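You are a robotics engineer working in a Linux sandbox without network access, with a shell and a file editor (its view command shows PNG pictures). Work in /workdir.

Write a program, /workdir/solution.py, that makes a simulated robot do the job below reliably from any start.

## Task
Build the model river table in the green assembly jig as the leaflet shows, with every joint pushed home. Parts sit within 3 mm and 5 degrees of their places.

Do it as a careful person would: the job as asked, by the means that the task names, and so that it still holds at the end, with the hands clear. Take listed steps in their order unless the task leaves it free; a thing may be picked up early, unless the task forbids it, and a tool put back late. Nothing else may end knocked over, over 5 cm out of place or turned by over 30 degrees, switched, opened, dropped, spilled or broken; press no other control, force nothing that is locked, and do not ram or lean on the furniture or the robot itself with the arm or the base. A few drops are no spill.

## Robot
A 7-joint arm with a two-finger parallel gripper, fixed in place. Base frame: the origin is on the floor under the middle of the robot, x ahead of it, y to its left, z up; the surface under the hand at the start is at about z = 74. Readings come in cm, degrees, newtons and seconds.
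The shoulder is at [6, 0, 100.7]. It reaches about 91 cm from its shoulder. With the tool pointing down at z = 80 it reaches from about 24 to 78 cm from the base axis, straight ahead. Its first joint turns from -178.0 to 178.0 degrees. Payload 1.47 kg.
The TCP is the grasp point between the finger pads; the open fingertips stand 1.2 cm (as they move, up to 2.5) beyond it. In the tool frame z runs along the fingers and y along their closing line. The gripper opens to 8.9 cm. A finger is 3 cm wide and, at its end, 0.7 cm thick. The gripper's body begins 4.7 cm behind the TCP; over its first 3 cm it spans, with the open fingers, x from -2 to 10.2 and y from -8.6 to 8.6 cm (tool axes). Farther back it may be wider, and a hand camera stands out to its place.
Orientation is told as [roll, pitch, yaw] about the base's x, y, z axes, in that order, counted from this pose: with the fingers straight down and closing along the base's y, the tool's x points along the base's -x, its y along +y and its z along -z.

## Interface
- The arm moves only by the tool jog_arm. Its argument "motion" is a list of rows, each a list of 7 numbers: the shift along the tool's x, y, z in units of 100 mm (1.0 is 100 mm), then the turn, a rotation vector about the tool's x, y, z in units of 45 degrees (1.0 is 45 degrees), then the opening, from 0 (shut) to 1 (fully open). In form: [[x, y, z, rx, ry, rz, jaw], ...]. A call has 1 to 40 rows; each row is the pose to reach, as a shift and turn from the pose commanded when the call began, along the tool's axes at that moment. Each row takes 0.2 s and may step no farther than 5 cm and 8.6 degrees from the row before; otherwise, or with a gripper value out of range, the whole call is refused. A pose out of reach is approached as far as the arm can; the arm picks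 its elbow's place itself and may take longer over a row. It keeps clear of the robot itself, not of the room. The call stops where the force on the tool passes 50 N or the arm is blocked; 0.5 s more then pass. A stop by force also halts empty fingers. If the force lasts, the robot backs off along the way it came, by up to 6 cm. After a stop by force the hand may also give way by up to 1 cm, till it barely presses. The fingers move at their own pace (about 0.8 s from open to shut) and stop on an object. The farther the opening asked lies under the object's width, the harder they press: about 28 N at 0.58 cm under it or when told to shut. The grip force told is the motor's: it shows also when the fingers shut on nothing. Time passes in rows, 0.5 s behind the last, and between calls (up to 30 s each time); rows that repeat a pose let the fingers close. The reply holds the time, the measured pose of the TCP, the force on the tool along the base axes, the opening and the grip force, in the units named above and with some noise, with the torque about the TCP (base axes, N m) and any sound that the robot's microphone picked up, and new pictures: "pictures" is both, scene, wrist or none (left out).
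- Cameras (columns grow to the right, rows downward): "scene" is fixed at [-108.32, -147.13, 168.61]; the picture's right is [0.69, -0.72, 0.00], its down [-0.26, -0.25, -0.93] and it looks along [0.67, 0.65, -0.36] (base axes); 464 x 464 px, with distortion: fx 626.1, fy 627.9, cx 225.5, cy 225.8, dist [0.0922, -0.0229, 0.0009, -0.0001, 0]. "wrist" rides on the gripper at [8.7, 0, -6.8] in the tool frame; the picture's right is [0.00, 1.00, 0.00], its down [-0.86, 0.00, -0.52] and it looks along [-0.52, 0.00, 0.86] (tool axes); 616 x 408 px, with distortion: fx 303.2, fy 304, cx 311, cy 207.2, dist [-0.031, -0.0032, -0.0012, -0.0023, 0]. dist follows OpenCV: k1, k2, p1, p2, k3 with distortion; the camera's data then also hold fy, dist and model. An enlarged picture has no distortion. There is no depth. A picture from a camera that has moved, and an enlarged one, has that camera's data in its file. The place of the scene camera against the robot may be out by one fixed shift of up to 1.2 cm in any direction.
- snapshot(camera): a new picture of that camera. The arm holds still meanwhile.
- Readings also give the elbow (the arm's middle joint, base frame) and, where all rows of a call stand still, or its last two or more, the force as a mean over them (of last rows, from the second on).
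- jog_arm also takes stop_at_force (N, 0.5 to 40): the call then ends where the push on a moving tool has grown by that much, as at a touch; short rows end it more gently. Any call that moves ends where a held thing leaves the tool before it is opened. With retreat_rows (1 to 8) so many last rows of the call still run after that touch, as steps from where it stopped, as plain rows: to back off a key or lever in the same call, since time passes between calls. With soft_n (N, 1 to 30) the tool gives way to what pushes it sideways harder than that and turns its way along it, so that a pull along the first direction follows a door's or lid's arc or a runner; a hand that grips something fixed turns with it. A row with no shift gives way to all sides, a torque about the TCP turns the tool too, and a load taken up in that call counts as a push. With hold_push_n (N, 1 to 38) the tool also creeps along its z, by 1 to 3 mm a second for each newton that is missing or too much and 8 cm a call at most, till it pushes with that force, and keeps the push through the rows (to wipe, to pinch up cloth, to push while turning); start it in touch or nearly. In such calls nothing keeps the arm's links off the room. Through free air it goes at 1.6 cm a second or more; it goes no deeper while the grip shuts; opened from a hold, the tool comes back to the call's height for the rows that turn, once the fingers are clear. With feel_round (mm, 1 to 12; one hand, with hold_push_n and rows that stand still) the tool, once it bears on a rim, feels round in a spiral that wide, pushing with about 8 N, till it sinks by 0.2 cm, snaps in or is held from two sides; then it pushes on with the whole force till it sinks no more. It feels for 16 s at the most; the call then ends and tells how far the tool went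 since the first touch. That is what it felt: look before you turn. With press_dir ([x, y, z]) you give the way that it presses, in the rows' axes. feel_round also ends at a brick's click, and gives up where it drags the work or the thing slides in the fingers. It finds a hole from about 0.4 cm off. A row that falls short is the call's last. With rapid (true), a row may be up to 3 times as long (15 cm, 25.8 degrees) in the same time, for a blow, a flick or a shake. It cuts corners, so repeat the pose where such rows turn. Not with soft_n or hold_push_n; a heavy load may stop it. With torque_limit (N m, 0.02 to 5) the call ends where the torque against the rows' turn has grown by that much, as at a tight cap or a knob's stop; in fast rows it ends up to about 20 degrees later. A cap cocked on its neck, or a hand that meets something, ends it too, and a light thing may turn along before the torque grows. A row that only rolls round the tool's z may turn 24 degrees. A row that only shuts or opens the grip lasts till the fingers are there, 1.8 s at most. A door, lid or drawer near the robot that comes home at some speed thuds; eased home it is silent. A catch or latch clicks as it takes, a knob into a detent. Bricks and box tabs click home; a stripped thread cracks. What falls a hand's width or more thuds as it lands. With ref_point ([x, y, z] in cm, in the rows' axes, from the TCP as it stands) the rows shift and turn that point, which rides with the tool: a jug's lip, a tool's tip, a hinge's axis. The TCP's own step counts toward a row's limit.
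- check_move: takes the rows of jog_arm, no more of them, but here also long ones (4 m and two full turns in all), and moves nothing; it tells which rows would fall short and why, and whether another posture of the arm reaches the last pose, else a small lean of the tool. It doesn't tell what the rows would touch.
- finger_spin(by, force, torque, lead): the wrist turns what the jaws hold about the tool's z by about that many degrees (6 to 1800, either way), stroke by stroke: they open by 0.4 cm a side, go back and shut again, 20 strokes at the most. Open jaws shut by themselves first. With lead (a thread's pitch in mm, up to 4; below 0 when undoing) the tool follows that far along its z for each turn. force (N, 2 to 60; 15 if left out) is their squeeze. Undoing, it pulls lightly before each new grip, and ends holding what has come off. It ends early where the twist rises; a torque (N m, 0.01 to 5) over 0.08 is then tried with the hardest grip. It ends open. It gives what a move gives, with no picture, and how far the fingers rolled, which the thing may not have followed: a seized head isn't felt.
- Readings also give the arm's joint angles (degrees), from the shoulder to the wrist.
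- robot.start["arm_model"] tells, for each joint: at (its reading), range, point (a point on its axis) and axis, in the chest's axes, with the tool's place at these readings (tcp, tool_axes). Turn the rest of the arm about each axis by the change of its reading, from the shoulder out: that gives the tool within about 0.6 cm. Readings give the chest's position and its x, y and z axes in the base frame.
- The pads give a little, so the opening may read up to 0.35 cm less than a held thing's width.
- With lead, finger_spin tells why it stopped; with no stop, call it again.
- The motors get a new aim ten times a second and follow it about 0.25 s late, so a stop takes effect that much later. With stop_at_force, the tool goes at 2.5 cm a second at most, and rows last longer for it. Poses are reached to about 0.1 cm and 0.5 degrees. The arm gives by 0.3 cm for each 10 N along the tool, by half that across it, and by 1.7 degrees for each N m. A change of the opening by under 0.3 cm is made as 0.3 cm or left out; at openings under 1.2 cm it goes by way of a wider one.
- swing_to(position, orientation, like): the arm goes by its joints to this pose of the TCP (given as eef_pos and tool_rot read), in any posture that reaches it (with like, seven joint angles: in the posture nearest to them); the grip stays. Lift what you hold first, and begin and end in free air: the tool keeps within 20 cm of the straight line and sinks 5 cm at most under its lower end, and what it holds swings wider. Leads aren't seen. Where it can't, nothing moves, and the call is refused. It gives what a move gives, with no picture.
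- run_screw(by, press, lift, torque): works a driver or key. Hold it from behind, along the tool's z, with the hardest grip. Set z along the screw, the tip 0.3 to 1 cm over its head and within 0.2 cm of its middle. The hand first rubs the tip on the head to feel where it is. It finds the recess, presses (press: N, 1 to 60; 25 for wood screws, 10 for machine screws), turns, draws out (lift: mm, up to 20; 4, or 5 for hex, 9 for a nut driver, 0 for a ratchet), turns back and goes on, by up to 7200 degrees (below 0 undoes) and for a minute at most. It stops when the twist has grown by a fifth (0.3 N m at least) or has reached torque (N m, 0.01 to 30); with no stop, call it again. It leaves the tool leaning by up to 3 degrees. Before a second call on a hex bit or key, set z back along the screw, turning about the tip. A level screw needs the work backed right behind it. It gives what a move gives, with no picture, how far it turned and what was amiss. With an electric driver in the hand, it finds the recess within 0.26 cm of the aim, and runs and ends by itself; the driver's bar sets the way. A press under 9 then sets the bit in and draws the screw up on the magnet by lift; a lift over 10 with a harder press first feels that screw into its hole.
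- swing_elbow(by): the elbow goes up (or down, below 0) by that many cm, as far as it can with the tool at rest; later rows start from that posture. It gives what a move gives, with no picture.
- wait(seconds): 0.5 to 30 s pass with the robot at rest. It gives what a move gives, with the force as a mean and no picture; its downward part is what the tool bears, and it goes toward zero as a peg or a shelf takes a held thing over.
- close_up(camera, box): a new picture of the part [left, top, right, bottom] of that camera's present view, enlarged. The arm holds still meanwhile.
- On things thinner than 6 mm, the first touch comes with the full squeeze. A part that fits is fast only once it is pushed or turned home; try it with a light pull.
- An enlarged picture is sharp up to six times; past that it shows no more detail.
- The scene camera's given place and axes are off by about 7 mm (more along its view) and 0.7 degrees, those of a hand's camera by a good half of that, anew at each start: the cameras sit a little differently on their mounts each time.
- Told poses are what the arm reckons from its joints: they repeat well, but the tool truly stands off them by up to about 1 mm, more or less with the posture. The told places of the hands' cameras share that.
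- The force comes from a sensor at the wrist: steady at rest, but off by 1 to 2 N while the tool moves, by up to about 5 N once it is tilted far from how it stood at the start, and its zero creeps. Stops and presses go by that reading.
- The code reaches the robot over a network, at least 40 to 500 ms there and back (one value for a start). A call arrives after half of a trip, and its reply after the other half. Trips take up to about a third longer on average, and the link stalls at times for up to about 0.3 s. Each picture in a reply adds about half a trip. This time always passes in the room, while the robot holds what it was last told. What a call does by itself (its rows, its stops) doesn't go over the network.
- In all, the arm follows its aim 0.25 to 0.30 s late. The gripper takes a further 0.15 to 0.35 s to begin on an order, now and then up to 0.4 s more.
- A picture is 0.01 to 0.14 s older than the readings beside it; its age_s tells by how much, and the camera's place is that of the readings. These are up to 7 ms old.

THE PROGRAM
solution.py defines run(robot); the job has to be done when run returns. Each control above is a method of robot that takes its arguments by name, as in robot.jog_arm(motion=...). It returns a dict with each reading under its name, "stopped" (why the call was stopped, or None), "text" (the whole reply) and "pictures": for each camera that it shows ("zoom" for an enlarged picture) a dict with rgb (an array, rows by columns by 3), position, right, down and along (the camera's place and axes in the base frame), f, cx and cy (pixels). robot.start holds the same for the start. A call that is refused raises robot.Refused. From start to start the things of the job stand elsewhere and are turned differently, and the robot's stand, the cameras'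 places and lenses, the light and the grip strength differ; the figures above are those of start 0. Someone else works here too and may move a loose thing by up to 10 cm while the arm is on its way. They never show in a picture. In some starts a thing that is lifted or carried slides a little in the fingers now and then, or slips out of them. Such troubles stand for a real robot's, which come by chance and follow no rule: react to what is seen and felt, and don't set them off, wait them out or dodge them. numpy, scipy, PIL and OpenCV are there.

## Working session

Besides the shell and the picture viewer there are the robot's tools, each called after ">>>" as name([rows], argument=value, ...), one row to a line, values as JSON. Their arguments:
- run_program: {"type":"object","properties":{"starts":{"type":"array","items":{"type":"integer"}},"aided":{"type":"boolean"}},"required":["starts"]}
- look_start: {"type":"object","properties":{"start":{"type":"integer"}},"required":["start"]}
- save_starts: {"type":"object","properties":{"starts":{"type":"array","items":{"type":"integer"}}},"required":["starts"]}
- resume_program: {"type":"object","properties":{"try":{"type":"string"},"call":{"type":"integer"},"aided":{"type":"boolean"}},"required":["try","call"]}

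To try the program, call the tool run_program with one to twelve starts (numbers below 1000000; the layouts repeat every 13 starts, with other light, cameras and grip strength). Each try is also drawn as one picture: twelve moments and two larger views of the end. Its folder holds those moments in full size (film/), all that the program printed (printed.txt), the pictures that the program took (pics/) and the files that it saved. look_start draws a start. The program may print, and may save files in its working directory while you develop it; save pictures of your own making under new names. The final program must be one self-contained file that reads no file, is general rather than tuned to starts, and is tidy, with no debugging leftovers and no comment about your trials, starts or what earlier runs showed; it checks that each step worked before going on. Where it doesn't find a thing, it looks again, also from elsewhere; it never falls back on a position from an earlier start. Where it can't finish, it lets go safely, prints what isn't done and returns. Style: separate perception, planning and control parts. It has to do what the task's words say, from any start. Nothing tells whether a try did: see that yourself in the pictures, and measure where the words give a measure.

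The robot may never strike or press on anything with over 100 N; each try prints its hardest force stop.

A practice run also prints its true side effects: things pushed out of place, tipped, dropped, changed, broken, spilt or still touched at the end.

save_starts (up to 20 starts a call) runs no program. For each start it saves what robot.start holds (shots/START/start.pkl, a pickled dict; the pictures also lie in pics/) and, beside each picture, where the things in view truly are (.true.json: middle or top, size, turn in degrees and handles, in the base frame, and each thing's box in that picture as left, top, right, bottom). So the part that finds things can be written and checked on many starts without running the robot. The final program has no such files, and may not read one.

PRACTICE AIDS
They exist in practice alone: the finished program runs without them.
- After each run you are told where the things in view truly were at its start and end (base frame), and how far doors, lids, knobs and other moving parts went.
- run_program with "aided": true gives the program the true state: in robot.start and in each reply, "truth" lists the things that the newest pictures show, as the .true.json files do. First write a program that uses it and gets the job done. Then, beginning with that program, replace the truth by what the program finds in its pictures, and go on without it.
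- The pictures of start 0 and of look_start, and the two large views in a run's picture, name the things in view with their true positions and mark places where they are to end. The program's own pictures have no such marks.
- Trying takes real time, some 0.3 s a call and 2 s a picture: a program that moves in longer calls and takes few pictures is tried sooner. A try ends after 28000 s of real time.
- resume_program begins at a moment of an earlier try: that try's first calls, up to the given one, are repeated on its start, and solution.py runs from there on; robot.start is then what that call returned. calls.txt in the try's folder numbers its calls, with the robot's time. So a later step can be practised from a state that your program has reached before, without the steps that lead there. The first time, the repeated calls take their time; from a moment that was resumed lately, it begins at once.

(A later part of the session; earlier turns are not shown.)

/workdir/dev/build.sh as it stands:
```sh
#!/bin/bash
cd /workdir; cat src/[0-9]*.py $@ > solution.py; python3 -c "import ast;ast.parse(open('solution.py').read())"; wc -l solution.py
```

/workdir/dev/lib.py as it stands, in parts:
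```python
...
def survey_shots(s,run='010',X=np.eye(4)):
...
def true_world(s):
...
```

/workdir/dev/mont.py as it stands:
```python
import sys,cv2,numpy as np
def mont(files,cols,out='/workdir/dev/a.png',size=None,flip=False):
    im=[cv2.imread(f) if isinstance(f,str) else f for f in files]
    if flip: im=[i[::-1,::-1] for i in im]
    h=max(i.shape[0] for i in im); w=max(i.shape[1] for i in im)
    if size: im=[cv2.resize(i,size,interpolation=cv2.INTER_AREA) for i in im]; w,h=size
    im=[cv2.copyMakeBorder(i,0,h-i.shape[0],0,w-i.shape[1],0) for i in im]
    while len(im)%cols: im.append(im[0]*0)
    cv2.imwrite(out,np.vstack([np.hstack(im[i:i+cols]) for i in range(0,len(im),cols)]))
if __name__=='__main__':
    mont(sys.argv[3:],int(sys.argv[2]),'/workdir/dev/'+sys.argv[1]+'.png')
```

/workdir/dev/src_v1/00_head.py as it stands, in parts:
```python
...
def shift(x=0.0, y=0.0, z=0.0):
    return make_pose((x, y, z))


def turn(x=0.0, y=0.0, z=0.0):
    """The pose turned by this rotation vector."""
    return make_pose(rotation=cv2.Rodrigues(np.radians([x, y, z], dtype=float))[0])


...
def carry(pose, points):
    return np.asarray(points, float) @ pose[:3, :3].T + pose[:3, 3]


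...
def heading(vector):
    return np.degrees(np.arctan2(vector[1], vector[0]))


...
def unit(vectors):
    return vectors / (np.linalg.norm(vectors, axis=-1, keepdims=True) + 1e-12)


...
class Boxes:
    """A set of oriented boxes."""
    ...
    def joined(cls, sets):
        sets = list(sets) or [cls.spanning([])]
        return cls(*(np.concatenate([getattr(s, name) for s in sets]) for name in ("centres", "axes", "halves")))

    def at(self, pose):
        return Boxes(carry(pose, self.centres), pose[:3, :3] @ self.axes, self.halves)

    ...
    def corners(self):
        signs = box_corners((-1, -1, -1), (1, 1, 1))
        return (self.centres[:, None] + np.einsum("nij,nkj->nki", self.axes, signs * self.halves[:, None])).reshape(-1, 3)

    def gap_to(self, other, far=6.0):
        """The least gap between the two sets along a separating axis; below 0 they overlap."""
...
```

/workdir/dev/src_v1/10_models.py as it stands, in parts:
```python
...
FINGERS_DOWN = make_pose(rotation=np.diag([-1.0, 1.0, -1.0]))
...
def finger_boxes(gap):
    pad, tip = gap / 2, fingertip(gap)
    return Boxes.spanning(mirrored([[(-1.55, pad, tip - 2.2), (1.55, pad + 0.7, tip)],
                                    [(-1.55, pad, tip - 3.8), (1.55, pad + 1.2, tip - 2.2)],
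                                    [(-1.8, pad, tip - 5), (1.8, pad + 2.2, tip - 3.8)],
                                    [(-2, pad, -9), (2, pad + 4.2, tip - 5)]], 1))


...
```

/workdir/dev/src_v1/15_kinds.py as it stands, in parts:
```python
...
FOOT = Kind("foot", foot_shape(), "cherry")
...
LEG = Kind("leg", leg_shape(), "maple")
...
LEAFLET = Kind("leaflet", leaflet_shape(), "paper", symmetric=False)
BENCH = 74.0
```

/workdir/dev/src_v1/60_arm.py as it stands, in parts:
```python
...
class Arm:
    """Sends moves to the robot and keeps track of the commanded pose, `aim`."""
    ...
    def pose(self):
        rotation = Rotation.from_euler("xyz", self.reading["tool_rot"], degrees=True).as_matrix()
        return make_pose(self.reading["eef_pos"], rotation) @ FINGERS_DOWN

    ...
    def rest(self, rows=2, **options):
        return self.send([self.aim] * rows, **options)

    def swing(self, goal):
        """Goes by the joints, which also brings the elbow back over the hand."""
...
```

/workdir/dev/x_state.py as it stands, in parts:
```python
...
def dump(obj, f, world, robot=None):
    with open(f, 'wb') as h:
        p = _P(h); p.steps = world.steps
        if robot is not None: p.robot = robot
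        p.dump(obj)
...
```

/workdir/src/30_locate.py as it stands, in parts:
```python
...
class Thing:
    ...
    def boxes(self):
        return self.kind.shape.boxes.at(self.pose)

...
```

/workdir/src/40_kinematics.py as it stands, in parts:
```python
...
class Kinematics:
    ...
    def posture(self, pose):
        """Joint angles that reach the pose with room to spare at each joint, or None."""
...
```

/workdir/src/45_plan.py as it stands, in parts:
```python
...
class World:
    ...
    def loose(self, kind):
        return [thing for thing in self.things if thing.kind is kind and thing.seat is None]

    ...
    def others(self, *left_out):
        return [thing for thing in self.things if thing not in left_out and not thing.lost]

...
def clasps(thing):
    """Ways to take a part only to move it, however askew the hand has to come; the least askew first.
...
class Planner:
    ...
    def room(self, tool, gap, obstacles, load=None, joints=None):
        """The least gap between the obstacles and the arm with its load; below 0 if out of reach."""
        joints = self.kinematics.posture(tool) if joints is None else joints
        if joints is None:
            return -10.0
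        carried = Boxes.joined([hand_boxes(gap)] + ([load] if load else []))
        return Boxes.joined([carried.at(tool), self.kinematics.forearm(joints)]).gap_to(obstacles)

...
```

View /workdir/dev/a.png

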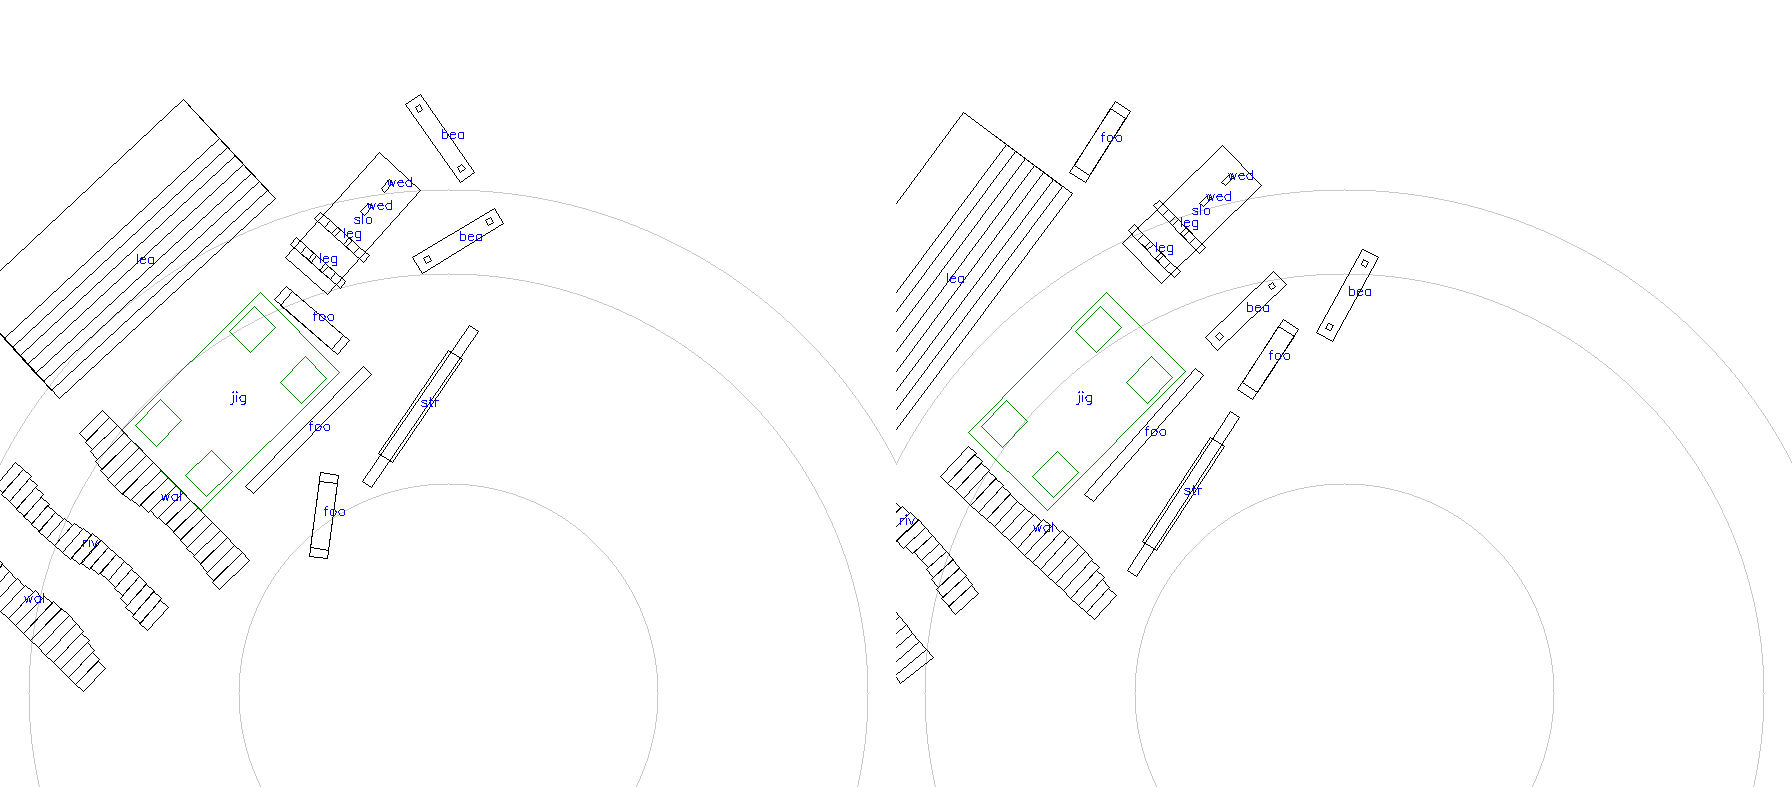

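```bash
cd /workdir/dev; cat > t15.py <<'E'
from lib import *
import collections
w,pl=true_world(5)
th=max(w.loose(FOOT),key=lambda t:t.pose[0,3]); print(th.pose[:3,3],heading(th.pose[:3,0]))
for t in w.things:
    if t.kind in (LEAFLET,LEG): print(t.kind.name,t.pose[:3,3],heading(t.pose[:3,0]), th.boxes.gap_to(t.boxes))
print([ (x['centre'],x['yaw']) for x in survey_shots(5)[1] if x['name']=='leaflet'])
res=[]
for grip,sq in clasps(th):
    tool=th.pose@grip.tool
    if finger_boxes(grip.width).at(tool).corners()[:, 2].min() < BENCH + 0.15: continue
    j=pl.kinematics.posture(tool)
    if j is None: continue
    rooms={t.kind.name+str(i):pl.room(tool,grip.width+2,t.boxes,joints=j) for i,t in enumerate(w.others(th))}
    rooms['room']=pl.room(tool,grip.width+2,w.room,joints=j)
    k=min(rooms,key=rooms.get)
    nb=Boxes.joined(o.boxes for o in w.others(th))
    res.append((round(grip.cost,1),grip.tool[:3,3].round(1),grip.tool[:3,2].round(2),grip.tool[:3,1].round(2),j[3].round(),k,round(rooms[k],2),round(min(v for n,v in rooms.items() if n!='room'),2),round(th.kind.shape.boxes.at(sq).gap_to(nb),2)))
print(len(res))
for r in sorted(res,key=lambda r:-r[7])[:25]: print(*r)
E
python3 t15.py
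```

```text
[84.8 34.9 74. ] 147.34199612881673
leaflet [60.6   51.462 74.   ] -36.73328066839406 2.222979031446499
leg [69.2 27.2 74.8] 44.293679998761434 6.0
leg [72.7 23.6 74.8] 44.293679998761434 6.0
[([66.2, 58.8, 87.3], -38.0)]
140
11.7 [2.2 0.9 4.1] [-0.29 -0.5  -0.82] [ 0.57 -0.78  0.28] 40.0 leg12 -0.3 -0.3 2.36
12.7 [2.2 0.9 4.3] [-0.29 -0.5  -0.82] [ 0.57 -0.78  0.28] 40.0 leg11 -0.3 -0.3 2.36
10.7 [2.2 0.9 3.8] [-0.29 -0.5  -0.82] [ 0.57 -0.78  0.28] 39.0 leg12 -0.39 -0.39 2.36
11.0 [0.5 0.8 4.5] [-0.48 -0.48 -0.74] [ 0.58 -0.8   0.14] 43.0 leg11 -0.75 -0.75 3.13
10.0 [0.5 0.8 4.3] [-0.48 -0.48 -0.74] [ 0.58 -0.8   0.14] 42.0 leg11 -0.83 -0.83 3.13
12.2 [4.5 0.9 3.9] [-0.39 -0.43 -0.82] [-0.39  0.88 -0.28] 49.0 leg11 -1.02 -1.02 1.89
12.2 [4.5 0.9 3.9] [-0.39 -0.43 -0.82] [ 0.39 -0.88  0.28] 49.0 leg11 -1.02 -1.02 1.89
9.0 [0.5 0.8 4. ] [-0.48 -0.48 -0.74] [ 0.58 -0.8   0.14] 42.0 leg11 -1.03 -1.03 3.13
12.9 [5.  1.  3.9] [-0.53 -0.46 -0.71] [-0.39  0.88 -0.28] 57.0 leaflet1 -1.05 -1.05 1.89
12.9 [5.  1.  3.9] [-0.53 -0.46 -0.71] [ 0.39 -0.88  0.28] 57.0 leaflet1 -1.05 -1.05 1.89
8.5 [2.9 0.7 4. ] [-0.57 -0.37 -0.74] [-0.4   0.9  -0.14] 42.0 leaflet1 -1.06 -1.06 2.14
8.5 [2.9 0.7 4. ] [-0.57 -0.37 -0.74] [ 0.4  -0.9   0.14] 42.0 leaflet1 -1.06 -1.06 2.14
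9.5 [2.9 0.7 4.3] [-0.57 -0.37 -0.74] [-0.4   0.9  -0.14] 43.0 leaflet1 -1.06 -1.06 2.14
9.5 [2.9 0.7 4.3] [-0.57 -0.37 -0.74] [ 0.4  -0.9   0.14] 43.0 leaflet1 -1.06 -1.06 2.14
10.5 [2.9 0.7 4.5] [-0.57 -0.37 -0.74] [-0.4   0.9  -0.14] 43.0 leaflet1 -1.06 -1.06 2.14
10.5 [2.9 0.7 4.5] [-0.57 -0.37 -0.74] [ 0.4  -0.9   0.14] 43.0 leaflet1 -1.06 -1.06 2.14
11.2 [4.5 0.9 3.7] [-0.39 -0.43 -0.82] [-0.39  0.88 -0.28] 49.0 leg11 -1.08 -1.08 1.89
11.2 [4.5 0.9 3.7] [-0.39 -0.43 -0.82] [ 0.39 -0.88  0.28] 49.0 leg11 -1.08 -1.08 1.89
8.9 [3.  0.9 3.7] [-0.61 -0.34 -0.71] [-0.2   0.94 -0.28] 42.0 leaflet1 -1.1 -1.1 2.09
8.9 [3.  0.9 3.7] [-0.61 -0.34 -0.71] [ 0.2  -0.94  0.28] 42.0 leaflet1 -1.1 -1.1 2.09
9.9 [3.  0.9 4. ] [-0.61 -0.34 -0.71] [-0.2   0.94 -0.28] 42.0 leaflet1 -1.1 -1.1 2.09
9.9 [3.  0.9 4. ] [-0.61 -0.34 -0.71] [ 0.2  -0.94  0.28] 42.0 leaflet1 -1.1 -1.1 2.09
10.9 [3.  0.9 4.3] [-0.61 -0.34 -0.71] [-0.2   0.94 -0.28] 43.0 leaflet1 -1.1 -1.1 2.09
10.9 [3.  0.9 4.3] [-0.61 -0.34 -0.71] [ 0.2  -0.94  0.28] 43.0 leaflet1 -1.1 -1.1 2.09
11.9 [5.  1.  3.6] [-0.53 -0.46 -0.71] [-0.39  0.88 -0.28] 56.0 leaflet1 -1.17 -1.17 1.89
```

```bash
cd /workdir; ls runs/005_start11 runs/006_start11 runs/008_start11 runs/009_start11 | tr '\n' ' ' | cut -c1-1500; echo; ls runs/00[5-9]_start11/pics | grep -c scene; grep -l '"position": \[-' runs/00*/pics/*zoom.json | head -20
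```

```text
runs/005_start11: calls.txt film film.png j0.pkl j0_0.pkl j0_0_zoom.png j0_1.pkl j0_1_zoom.png j0_2.pkl j0_2_zoom.png j0_3.pkl j0_3_zoom.png j0_wrist.png j1.pkl j1_0.pkl j1_0_zoom.png j1_1.pkl j1_1_zoom.png j1_2.pkl j1_2_zoom.png j1_3.pkl j1_3_zoom.png j1_wrist.png j2.pkl j2_0.pkl j2_0_zoom.png j2_1.pkl j2_1_zoom.png j2_2.pkl j2_2_zoom.png j2_3.pkl j2_3_zoom.png j2_wrist.png j3.pkl j3_0.pkl j3_0_zoom.png j3_1.pkl j3_1_zoom.png j3_2.pkl j3_2_zoom.png j3_3.pkl j3_3_zoom.png j3_wrist.png j4.pkl j4_0.pkl j4_0_zoom.png j4_1.pkl j4_1_zoom.png j4_2.pkl j4_2_zoom.png j4_3.pkl j4_3_zoom.png j4_wrist.png j5.pkl j5_0.pkl j5_0_zoom.png j5_1.pkl j5_1_zoom.png j5_2.pkl j5_2_zoom.png j5_3.pkl j5_3_zoom.png j5_wrist.png j6.pkl j6_0.pkl j6_0_zoom.png j6_1.pkl j6_1_zoom.png j6_2.pkl j6_2_zoom.png j6_3.pkl j6_3_zoom.png j6_wrist.png l1.pkl l1_zoom.png l2.pkl l2_zoom.png leaf.pkl leaf_wrist.png pics printed.txt solution.py  runs/006_start11: calls.txt film film.png j0.pkl j0_0.pkl j0_0_zoom.png j0_1.pkl j0_1_zoom.png j0_2.pkl j0_2_zoom.png j0_3.pkl j0_3_zoom.png j0_wrist.png j1.pkl j10.pkl j10_0.pkl j10_0_zoom.png j10_1.pkl j10_1_zoom.png j10_2.pkl j10_2_zoom.png j10_3.pkl j10_3_zoom.png j10_wrist.png j11.pkl j11_0.pkl j11_0_zoom.png j11_1.pkl j11_1_zoom.png j11_2.pkl j11_2_zoom.png j11_3.pkl j11_3_zoom.png j11_wrist.png j1_0.pkl j1_0_zoom.png j1_1.pkl j1_1_zoom.png j1_2.pkl j1_2_zoom.png j1_3.pkl j1_3_zoom.png j1_wrist.png j2.pkl j2_0.pkl j2_0_zoom.png j2_1.pkl j2_1_zoom.png j2_2.pkl j2_2_zoom.

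10
```

```bash
cd /workdir; cat > dev/x_hand.py <<'E'

def run(robot):
    arm = Arm(robot); sc = robot.start['pictures']['scene']; out = []
    p = arm.pose[:3, 3].copy(); p[2] = 104
    v = p - np.array(sc['position']); az = heading(v); el = np.degrees(np.arcsin(-unit(v)[2]))
    for yaw, gap in ((90, 4.5), (180, 4.5), (135, 4.5), (180, 0), (180, 8.89)):
        goal = shift(*p) @ turn(z=az) @ turn(y=el) @ turn(z=yaw) @ FINGERS_DOWN
        arm.swing(goal); arm.opening = gap; arm.rest(8)
        c = (carry(goal, (0, 0, -14)) - sc['position']) @ np.c_[sc['right'], sc['down'], sc['along']]
        px = c[:2] / c[2] * sc['f'] + [sc['cx'], sc['cy']]
        r = robot.close_up(camera='scene', box=[px[0] - 62, max(0, px[1] - 62), px[0] + 62, max(0, px[1] - 62) + 124])
        out.append((arm.pose, arm.gap, r['pictures']['zoom']))
    pickle.dump(out, open('hand.pkl', 'wb'))
E
dev/build.sh dev/x_state.py dev/x_hand.py
```

```text
1585 solution.py
```

>>> run_program(starts=[11])

```text
start 11: the program ran to its end; ended at 23 s after 15 calls; force stops 0; side effects: none; picture: runs/013_start11/film.png
truly, at the start (base frame, cm): table foot middle [36.2, -40.1, 75.3], turned 88.0 degrees; table leg middle [57.3, -19.8, 80.5], turned -90.0 degrees; tusk wedge middle [57.3, -30.1, 77.4], turned -90.0 degrees; top bearer middle [42.6, -23.8, 75.6], turned 124.0 degrees; walnut top half middle [48.3, 25.2, 74.8], turned 0.0 degrees; table foot middle [28.5, -23.2, 75.3], turned 173.0 degrees; table leg middle [57.3, -24.8, 80.5], turned -90.0 degrees; tusk wedge middle [57.3, -34.5, 77.4], turned -90.0 degrees; top bearer middle [49.4, -45.1, 75.6], turned -135.0 degrees; walnut top half middle [48.3, 43.2, 74.8], turned 0.0 degrees; foot rail middle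 [36.3, 3.0, 75.0], turned -67.0 degrees; slotted stretcher middle [27.1, 13.6, 75.1], turned 96.0 degrees; resin river middle [48.3, 34.7, 74.8], turned 0.0 degrees; slotted block middle [57.3, -27.3, 75.0], turned -90.0 degrees; leaflet middle [76.7, 3.2, 87.3], turned -90.0 degrees
truly, at the end (base frame, cm): table foot middle [36.2, -40.1, 75.3], turned 88.0 degrees; table leg middle [57.3, -19.8, 80.5], turned -90.0 degrees; tusk wedge middle [57.3, -30.1, 77.4], turned -90.0 degrees; top bearer middle [42.6, -23.8, 75.6], turned 124.0 degrees; walnut top half middle [48.3, 25.2, 74.8], turned 0.0 degrees; table foot middle [28.5, -23.2, 75.3], turned 173.0 degrees; table leg middle [57.3, -24.8, 80.5], turned -90.0 degrees; tusk wedge middle [57.3, -34.5, 77.4], turned -90.0 degrees; top bearer middle [49.4, -45.1, 75.6], turned -135.0 degrees; walnut top half middle [48.3, 43.2, 74.8], turned 0.0 degrees; foot rail middle [36.3, 3.0, 75.0], turned -67.0 degrees; slotted stretcher middle [27.1, 13.6, 75.1], turned 96.0 degrees; resin river middle [48.3, 34.7, 74.8], turned 0.0 degrees; slotted block middle [57.3, -27.3, 75.0], turned -90.0 degrees; leaflet middle [76.7, 3.2, 87.3], turned -90.0 degrees
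```

```bash
cd /workdir; ls; ls src dev runs; wc -l src/*.py dev/*.py; cat dev/build.sh
```

```text
dev
pics
runs
shots
solution.py
src
start0
dev:
a.png
b.png
base.py
build.sh
c.png
cal.py
lay.py
lib.py
lib_add.py
m_scene.png
m_wrist.png
mont.py
ov.py
rect.py
refit.py
show.py
src_v1
t1.py
t10.py
t11.py
t12.py
t13.py
t14.py
t15.py
t2.py
t3.py
t4.py
t5.py
t6.py
t7.py
t8.py
t9.py
world0.pkl
world1.pkl
world10.pkl
world11.pkl
world2.pkl
world3.pkl
world4.pkl
world5.pkl
world6.pkl
world7.pkl
world8.pkl
world9.pkl
x_dev.py
x_hand.py
x_state.py
x_survey.py

runs:
002_start1
003_start11
004_start11
005_start11
006_start11
007_start11
008_start11
009_start11
010_start0
010_start1
010_start10
010_start11
010_start2
010_start3
010_start4
010_start5
010_start6
010_start7
010_start8
010_start9
011_start11
012_start11
013_start11

src:
00_head.py
10_models.py
15_kinds.py
20_vision.py
25_detect.py
30_locate.py
40_kinematics.py
45_plan.py
60_arm.py
65_eye.py
80_job.py
   149 src/00_head.py
   223 src/10_models.py
    22 src/15_kinds.py
   178 src/20_vision.py
    88 src/25_detect.py
   128 src/30_locate.py
    62 src/40_kinematics.py
   363 src/45_plan.py
    63 src/60_arm.py
    47 src/65_eye.py
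   223 src/80_job.py
    82 dev/base.py
    51 dev/cal.py
    21 dev/lay.py
    78 dev/lib.py
     0 dev/lib_add.py
    11 dev/mont.py
    16 dev/ov.py
    32 dev/rect.py
    31 dev/refit.py
     9 dev/show.py
    23 dev/t1.py
    14 dev/t10.py
    26 dev/t11.py
    34 dev/t12.py
    17 dev/t13.py
     2 dev/t14.py
    20 dev/t15.py
    18 dev/t2.py
    15 dev/t3.py
     7 dev/t4.py
    12 dev/t5.py
     9 dev/t6.py
    27 dev/t7.py
    21 dev/t8.py
    22 dev/t9.py
    22 dev/x_dev.py
    13 dev/x_hand.py
    26 dev/x_state.py
    16 dev/x_survey.py
  2221 total
#!/bin/bash
cd /workdir; cat src/[0-9]*.py $@ > solution.py; python3 -c "import ast;ast.parse(open('solution.py').read())"; wc -l solution.py
```

```bash
cd /workdir; cat src/00_head.py src/10_models.py src/15_kinds.py
```

```text
"""Builds the model river table in the green jig, in the order of the leaflet.

Lengths are in cm, angles in degrees, forces in N; a pose is a 4 x 4 matrix.
Parts: geometry, models, perception, planning, control, and the job itself.
"""
import itertools
from dataclasses import dataclass
from typing import NamedTuple

import cv2
import numpy as np
from scipy import ndimage
from scipy.interpolate import CubicSpline
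from scipy.optimize import least_squares
from scipy.spatial import ConvexHull
from scipy.spatial.transform import Rotation


class Trouble(Exception):
    """A step did not work out."""


# ======================================================================================
# Geometry
# ======================================================================================

def make_pose(position=(0, 0, 0), rotation=None):
    pose = np.eye(4)
    pose[:3, 3] = position
    if rotation is not None:
        pose[:3, :3] = rotation
    return pose


def shift(x=0.0, y=0.0, z=0.0):
    return make_pose((x, y, z))


def turn(x=0.0, y=0.0, z=0.0):
    """The pose turned by this rotation vector."""
    return make_pose(rotation=cv2.Rodrigues(np.radians([x, y, z], dtype=float))[0])


def invert(pose):
    return make_pose(-pose[:3, :3].T @ pose[:3, 3], pose[:3, :3].T)


def carry(pose, points):
    return np.asarray(points, float) @ pose[:3, :3].T + pose[:3, 3]


def rotation_vector(pose):
    return Rotation.from_matrix(pose[:3, :3]).as_rotvec(degrees=True)


def twist_of(pose):
    """Shift and rotation vector of a pose, as six numbers."""
    return np.r_[pose[:3, 3], rotation_vector(pose)]


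def pose_of(twist):
    return shift(*twist[:3]) @ turn(*twist[3:])


def difference(first, second):
    """Distance and angle between two poses."""
    twist = twist_of(invert(first) @ second)
    return np.linalg.norm(twist[:3]), np.linalg.norm(twist[3:])


def between(first, second, step, angle_step=7.5):
    """Evenly spaced poses after the first, up to the second."""
    twist = twist_of(invert(first) @ second)
    count = int(max(1, np.ceil(np.linalg.norm(twist[:3]) / step - 1e-6), np.ceil(np.linalg.norm(twist[3:]) / angle_step)))
    return [first @ pose_of(twist * k / count) for k in range(1, count + 1)]


def heading(vector):
    return np.degrees(np.arctan2(vector[1], vector[0]))


def wrap(angle):
    return (angle + 180.0) % 360.0 - 180.0


def unit(vectors):
    return vectors / (np.linalg.norm(vectors, axis=-1, keepdims=True) + 1e-12)


def box_corners(low, high):
    return np.array(list(itertools.product(*zip(low, high))), float)


class Boxes:
    """A set of oriented boxes."""

    def __init__(self, centres, axes, halves):
        self.centres = np.reshape(centres, (-1, 3))
        self.axes = np.reshape(axes, (-1, 3, 3))
        self.halves = np.reshape(halves, (-1, 3))

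    @classmethod
    def spanning(cls, spans):
        """Upright boxes, each given by two opposite corners."""
        spans = np.reshape(np.array(spans, float), (-1, 2, 3))
        return cls(spans.mean(1), np.tile(np.eye(3), (len(spans), 1, 1)), np.abs(spans[:, 1] - spans[:, 0]) / 2)

    @classmethod
    def joined(cls, sets):
        sets = list(sets) or [cls.spanning([])]
        return cls(*(np.concatenate([getattr(s, name) for s in sets]) for name in ("centres", "axes", "halves")))

    def at(self, pose):
        return Boxes(carry(pose, self.centres), pose[:3, :3] @ self.axes, self.halves)

    def grown(self, margin):
        return Boxes(self.centres, self.axes, self.halves + margin)

    def corners(self):
        signs = box_corners((-1, -1, -1), (1, 1, 1))
        return (self.centres[:, None] + np.einsum("nij,nkj->nki", self.axes, signs * self.halves[:, None])).reshape(-1, 3)

    def gap_to(self, other, far=6.0):
        """The least gap between the two sets along a separating axis; below 0 they overlap."""
        apart = other.centres[None] - self.centres[:, None]
        radii = np.linalg.norm(self.halves, axis=1)[:, None] + np.linalg.norm(other.halves, axis=1)
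        i, j = np.nonzero(np.linalg.norm(apart, axis=2) - radii < far)
        if not len(i):
            return far
        a, b = self.axes[i].transpose(0, 2, 1), other.axes[j].transpose(0, 2, 1)
        crossed = np.cross(a[:, :, None], b[:, None]).reshape(-1, 9, 3)
        axes = np.concatenate([a, b, unit(crossed)], axis=1)
        reach = (np.abs(axes @ self.axes[i]) @ self.halves[i][:, :, None]
                 + np.abs(axes @ other.axes[j]) @ other.halves[j][:, :, None])
        gaps = (np.abs(axes @ apart[i, j][:, :, None]) - reach)[..., 0]
        gaps[:, 6:][np.linalg.norm(crossed, axis=2) < 1e-3] = -np.inf
        return min(far, gaps.max(1).min())

    def hide(self, eye, points):
        """Which of the points lie behind or in a box, seen from the eye."""
        hidden = np.zeros(len(points), bool)
        for centre, axes, half in zip(self.centres, self.axes, self.halves):
            start, ray = (eye - centre) @ axes, (points - eye) @ axes + 1e-9
            first, second = (-half - start) / ray, (half - start) / ray
            enter, leave = np.minimum(first, second).max(1), np.maximum(first, second).min(1)
            hidden |= (enter < leave) & (enter < 1) & (enter > 0)
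        return hidden


# ======================================================================================
# Models: the parts, the jig and the hand. A part's x runs along it, z up from its foot.
# ======================================================================================

class Shape:
    """A solid made of convex pieces, with sample points on its sharp edges."""

    def __init__(self, pieces, spans, circles=(), spacing=0.2):
        hulls = [ConvexHull(piece) for piece in pieces]
        self.pieces = [hull.points[hull.vertices] for hull in hulls]
        self.planes = [np.unique(hull.equations.round(7), axis=0) for hull in hulls]
        self.boxes = Boxes.spanning(spans)
        self.vertices = np.concatenate(self.pieces)
        self.centre = (self.vertices.min(0) + self.vertices.max(0)) / 2
        self.size = np.ptp(self.vertices, axis=0)
        self.spacing = spacing
        points, tangents = self._sharp(*self._sample_edges(hulls))
        for centre, radius in circles:
            angles = np.linspace(0, 2 * np.pi, 24, endpoint=False)
            spokes = np.c_[np.cos(angles), np.sin(angles), 0 * angles]
            points = np.r_[points, centre + radius * spokes]
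            tangents = np.r_[tangents, np.cross([0, 0, 1], spokes)]
        self.points, self.tangents = points, tangents

    def _sample_edges(self, hulls):
        points, tangents = [], []
        for hull in hulls:
            for face, neighbours in enumerate(hull.neighbors):
                for corner, other in enumerate(neighbours):
                    if other < face or hull.equations[face, :3] @ hull.equations[other, :3] > 0.95:
                        continue
                    start, end = hull.points[np.delete(hull.simplices[face], corner)]
                    count = int(round(np.linalg.norm(end - start) / self.spacing))
                    for k in range(count):
                        points.append(start + (end - start) * (k + 0.5) / count)
                        tangents.append(unit(end - start))
        return np.array(points), np.array(tangents)

    def _sharp(self, points, tangents):
        """Leaves out the seams between pieces, where the solid fills half or all of a small ring."""
        first = unit(np.cross(tangents, [0.31, 0.53, 0.79]))
        second = np.cross(tangents, first)
        angles = np.linspace(0, 2 * np.pi, 72, endpoint=False)[:, None]
        ring = points[:, None] + 0.01 * (np.cos(angles) * first[:, None] + np.sin(angles) * second[:, None])
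        inside = np.zeros(ring.shape[:2], bool)
        for piece, planes in zip(self.pieces, self.planes):
            near = ((points > piece.min(0) - 0.02) & (points < piece.max(0) + 0.02)).all(1)
            inside[near] |= (ring[near] @ planes[:, :3].T + planes[:, 3] < 1e-6).all(2)
        filled = inside.mean(1)
        keep = (np.abs(filled - 0.5) > 0.05) & (filled < 0.95)
        _, distinct = np.unique(points[keep].round(3), axis=0, return_index=True)
        return points[keep][distinct], tangents[keep][distinct]

    def hide(self, eye, points):
        """Which of the points the solid hides from the eye; both in the shape's own frame."""
        hidden = np.zeros(len(points), bool)
        rays = eye - points
        least = 0.012 / np.linalg.norm(rays, axis=1)
        for planes in self.planes:
            rate = rays @ planes[:, :3].T + 1e-12
            when = -(points @ planes[:, :3].T + planes[:, 3] + 1e-3) / rate
            enter = np.where(rate < 0, when, 0.0).max(1)
            leave = np.where(rate > 0, when, 1.0).min(1)
            hidden |= leave - np.maximum(enter, 0.0) > least
        return hidden


def strip(left, right, low, high, left_top=None, right_top=None, chamfer=0.0):
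    """Convex pieces between two lines in plan; the top lines, if given, make a chamfer."""
    levels = [(left, low), (right, low), (left, high - chamfer), (right, high - chamfer),
              (left if left_top is None else left_top, high), (right if right_top is None else right_top, high)]
    return [np.array([[*line[k], z] for line, z in levels for k in (i, i + 1)]) for i in range(len(left) - 1)]


def rectangle(x0, x1, half, inset=0.0):
    x0, x1, half = x0 + inset, x1 - inset, half - inset
    return [(x0, -half), (x1, -half), (x1, half), (x0, half), (x0, -half)]


def block(x0, x1, half, low, high, chamfer=0.0):
    levels = ((0.0, low), (0.0, high - chamfer), (chamfer, high))
    return [np.array([[x, y, z] for inset, z in levels for x, y in rectangle(x0, x1, half, inset)])]


def frame(outer, hole, low, high, chamfer=0.0, open_end=False):
    """A block with a rectangular hole; an open end, towards -x, is left without a chamfer."""
    top = rectangle(outer[0] - chamfer * open_end, *outer[1:], chamfer)
    return strip(rectangle(*outer), rectangle(*hole), low, high, top, rectangle(*hole, -chamfer), chamfer)


def plate(profile, half):
    return [np.array([[x, y, z] for x, z in profile for y in (-half, half)])]


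def peg(x, radius, low, high):
    angles = np.linspace(0, 2 * np.pi, 24, endpoint=False)
    return [np.array([[x + radius * np.cos(a), radius * np.sin(a), z] for a in angles for z in (low, high)])]


def mirrored(pieces, axis=0):
    flip = np.where(np.arange(3) == axis, -1, 1)
    return list(pieces) + [np.array(piece) * flip for piece in pieces]


TRESTLE = 9.5                   # from the jig's middle to each foot, leg and bearer
MORTISE = (1.37, 2.83, 0.63)
DOWEL = 5.2
JIG_PLATE = 0.9
JIG_SCREWS = np.array([[x, y, 0.05] for x in (-4.5, 4.5) for y in (-6.6, 6.6)])
RIVER_BANK = CubicSpline(np.arange(-15, 15.1, 1.5),
                         [2.74, 2.70, 2.40, 1.93, 1.47, 1.12, 0.99, 1.11, 1.43, 1.82, 2.17,
                          2.40, 2.49, 2.46, 2.39, 2.30, 2.19, 2.07, 1.91, 1.68, 1.40])
BANK_STEPS = np.linspace(-15, 15, 41)
BANK_SPANS = np.linspace(-15, 15, 21)


def foot_shape():
    half = (plate([(3.6, 1.2), (6, 1.2), (6, 1.6), (3.6, 2.54)], 1.3)
            + frame((0.83, 3.6, 1.3), MORTISE, 1.2, 2.6, 0.06))
    return Shape(block(-6, 6, 1.3, 0, 1.2) + mirrored(half),
                 [[(-6, -1.3, 0), (6, 1.3, 1.6)], [(-4.8, -1.3, 1.6), (4.8, 1.3, 2.6)]])


def rail_shape():
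    pieces = block(-12, 12, 0.8, 0.7, 2.05, 0.04) + block(-8.15, 8.15, 0.8, 0, 0.7)
    return Shape(pieces + mirrored(block(10.85, 12, 0.8, 0, 0.7)), [[(-12, -0.8, 0), (12, 0.8, 2.05)]])


def leg_shape():
    half = (block(1.4, 2.8, 0.6, 0, 1.35) + plate([(0.83, 4.3), (2.8, 4.3), (2.8, 9.8), (0.91, 9.8), (0.83, 9.72)], 0.6)
             + block(1.4, 2.8, 0.6, 9.8, 11.38, 0.05)
            + plate([(2.8, 5.4), (4.7, 9.1), (4.7, 9.8), (2.8, 9.8)], 0.6))
    spans = [[(0.83, -0.6, 4.3), (2.8, 0.6, 9.85)], [(2.8, -0.6, 6.2), (4.7, 0.6, 9.85)],
             [(1.4, -0.6, 9.85), (2.8, 0.6, 11.35)]]
    return Shape(block(-2.8, 2.8, 0.6, 1.35, 4.3) + mirrored(half),
                 [[(-2.8, -0.6, 0), (2.8, 0.6, 4.3)]] + mirrored(spans))


def stretcher_shape():
    end = frame((8.87, 13.5, 0.8), (10.05, 11.53, 0.39), 0, 2.2)
    return Shape(block(-8.87, 8.87, 1.2, 0, 2.2) + mirrored(end),
                 [[(-8.87, -1.2, 0), (8.87, 1.2, 2.2)], [(-13.5, -0.8, 0), (13.5, 0.8, 2.2)]])


def wedge_shape():
    return Shape(plate([(-0.5, 0), (0.5, 0), (0.85, 5.2), (-0.85, 5.2)], 0.35),
                 [[(-0.85, -0.35, 0), (0.85, 0.35, 5.2)]], spacing=0.1)


def bearer_shape():
    half = frame((0, 6.8, 1.3), MORTISE, 0, 1.6, 0.06, open_end=True) + peg(DOWEL, 0.39, 1.6, 3.1)
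    rims = [((x, 0, z), radius) for x in (-DOWEL, DOWEL) for z, radius in ((3.1, 0.4), (3.2, 0.3))]
    pegs = mirrored([[(DOWEL - 0.4, -0.4, 1.6), (DOWEL + 0.4, 0.4, 3.2)]])
    return Shape(mirrored(half), [[(-6.8, -1.3, 0), (6.8, 1.3, 1.6)]] + pegs, rims)


def bank_spans(lower, upper):
    return [[(a, min(lower(a), lower(b)), 0), (b, max(upper(a), upper(b)), 1.6)]
            for a, b in zip(BANK_SPANS, BANK_SPANS[1:])]


def walnut_shape():
    """Its origin lies midway between its two holes."""
    def live_edge(x):
        return RIVER_BANK(x) + 0.05 - DOWEL
    straight, live = np.c_[BANK_STEPS, np.full(len(BANK_STEPS), 2.2)], np.c_[BANK_STEPS, live_edge(BANK_STEPS)]
    pieces = strip(straight, live, 0, 1.6, None, live + [0, 0.12], 0.12)
    holes = [((x, 0, 1.6), 0.44) for x in (-TRESTLE, TRESTLE)]
    return Shape(pieces, bank_spans(live_edge, lambda x: 2.2), holes, spacing=0.25)


def river_shape():
    pieces = strip(np.c_[BANK_STEPS, RIVER_BANK(BANK_STEPS)], np.c_[BANK_STEPS, -RIVER_BANK(-BANK_STEPS)], 0, 1.6)
    return Shape(pieces, bank_spans(lambda x: -RIVER_BANK(-x), RIVER_BANK), spacing=0.25)


def jig_shape():
    """Its origin lies in the middle of the plate's top."""
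    def wall(half, start, end):
        return [(TRESTLE - half, start), (TRESTLE - half, end), (TRESTLE + half, end), (TRESTLE + half, start)]
    pocket = strip(wall(2.55, 3, 7.25), wall(1.35, 3, 6.05), 0, 0.6, wall(2.43, 3.12, 7.13), wall(1.47, 3.12, 6.17), 0.12)
    walls = mirrored(mirrored([[(TRESTLE - 2.55, 3, 0), (TRESTLE + 2.55, 7.25, 0.6)]]), 1)
    return Shape(block(-14, 14, 8, -JIG_PLATE, 0) + mirrored(mirrored(pocket), 1),
                 [[(-14, -8, -JIG_PLATE), (14, 8, 0)]] + walls, spacing=0.3)


def holder_shape():
    return Shape(block(-10, 10, 4, 0, 2), [[(-10, -4, 0), (10, 4, 2)]], spacing=0.3)


def leaflet_shape():
    """Its origin lies in the middle of its lower edge; it leans back towards +y."""
    board = np.array([[x, y + back, z] for x in (-21, 21) for y, z in ((0, 0), (13.4, 26.5)) for back in (0, 0.3)])
    steps = [[(-21, 13.4 * k / 8, 0), (21, 19.3, 26.5 * (k + 1) / 8)] for k in range(8)]
    return Shape([board], steps, spacing=0.6)


FULL_GAP = 8.89
FINGERS_DOWN = make_pose(rotation=np.diag([-1.0, 1.0, -1.0]))
CAMERA_MOUNT = make_pose((8.649, 0, -6.762), Rotation.from_euler("xyz", [-31.137, 0, 90], degrees=True).as_matrix())


def fingertip(gap):
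    """How far the fingertips stand beyond the TCP at this opening."""
    return np.sqrt(5.5 ** 2 - (gap / 2 - 0.895) ** 2) - 3.004


def finger_boxes(gap):
    pad, tip = gap / 2, fingertip(gap)
    return Boxes.spanning(mirrored([[(-1.55, pad, tip - 2.2), (1.55, pad + 0.7, tip)],
                                    [(-1.55, pad, tip - 3.8), (1.55, pad + 1.2, tip - 2.2)],
                                    [(-1.8, pad, tip - 5), (1.8, pad + 2.2, tip - 3.8)],
                                    [(-2, pad, -9), (2, pad + 4.2, tip - 5)]], 1))


PALM = Boxes.spanning([[(-6, -5.5, -16), (4.2, 5.5, -7)], [(-4.5, -4.5, -30), (4.5, 4.5, -16)]])
CAMERA_BODY = Boxes.spanning([[(2, -2.2, -11), (10.2, 2.2, -4.7)]])


def hand_boxes(gap):
    return Boxes.joined([finger_boxes(gap), PALM.grown(0.3), CAMERA_BODY.grown(0.2)])


@dataclass(frozen=True, eq=False)
class Kind:
    name: str
    shape: Shape
    material: str
    symmetric: bool = True      # the same after half a turn about its z


FOOT = Kind("foot", foot_shape(), "cherry")
RAIL = Kind("foot rail", rail_shape(), "cherry")
LEG = Kind("leg", leg_shape(), "maple")
STRETCHER = Kind("stretcher", stretcher_shape(), "maple")
WEDGE = Kind("wedge", wedge_shape(), "padauk")
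BEARER = Kind("bearer", bearer_shape(), "cherry")
WALNUT = Kind("walnut half", walnut_shape(), "walnut", symmetric=False)
RIVER = Kind("river", river_shape(), "resin")
JIG = Kind("jig", jig_shape(), "green")
HOLDER = Kind("slotted block", holder_shape(), "oak")
LEAFLET = Kind("leaflet", leaflet_shape(), "paper", symmetric=False)
BENCH = 74.0
```

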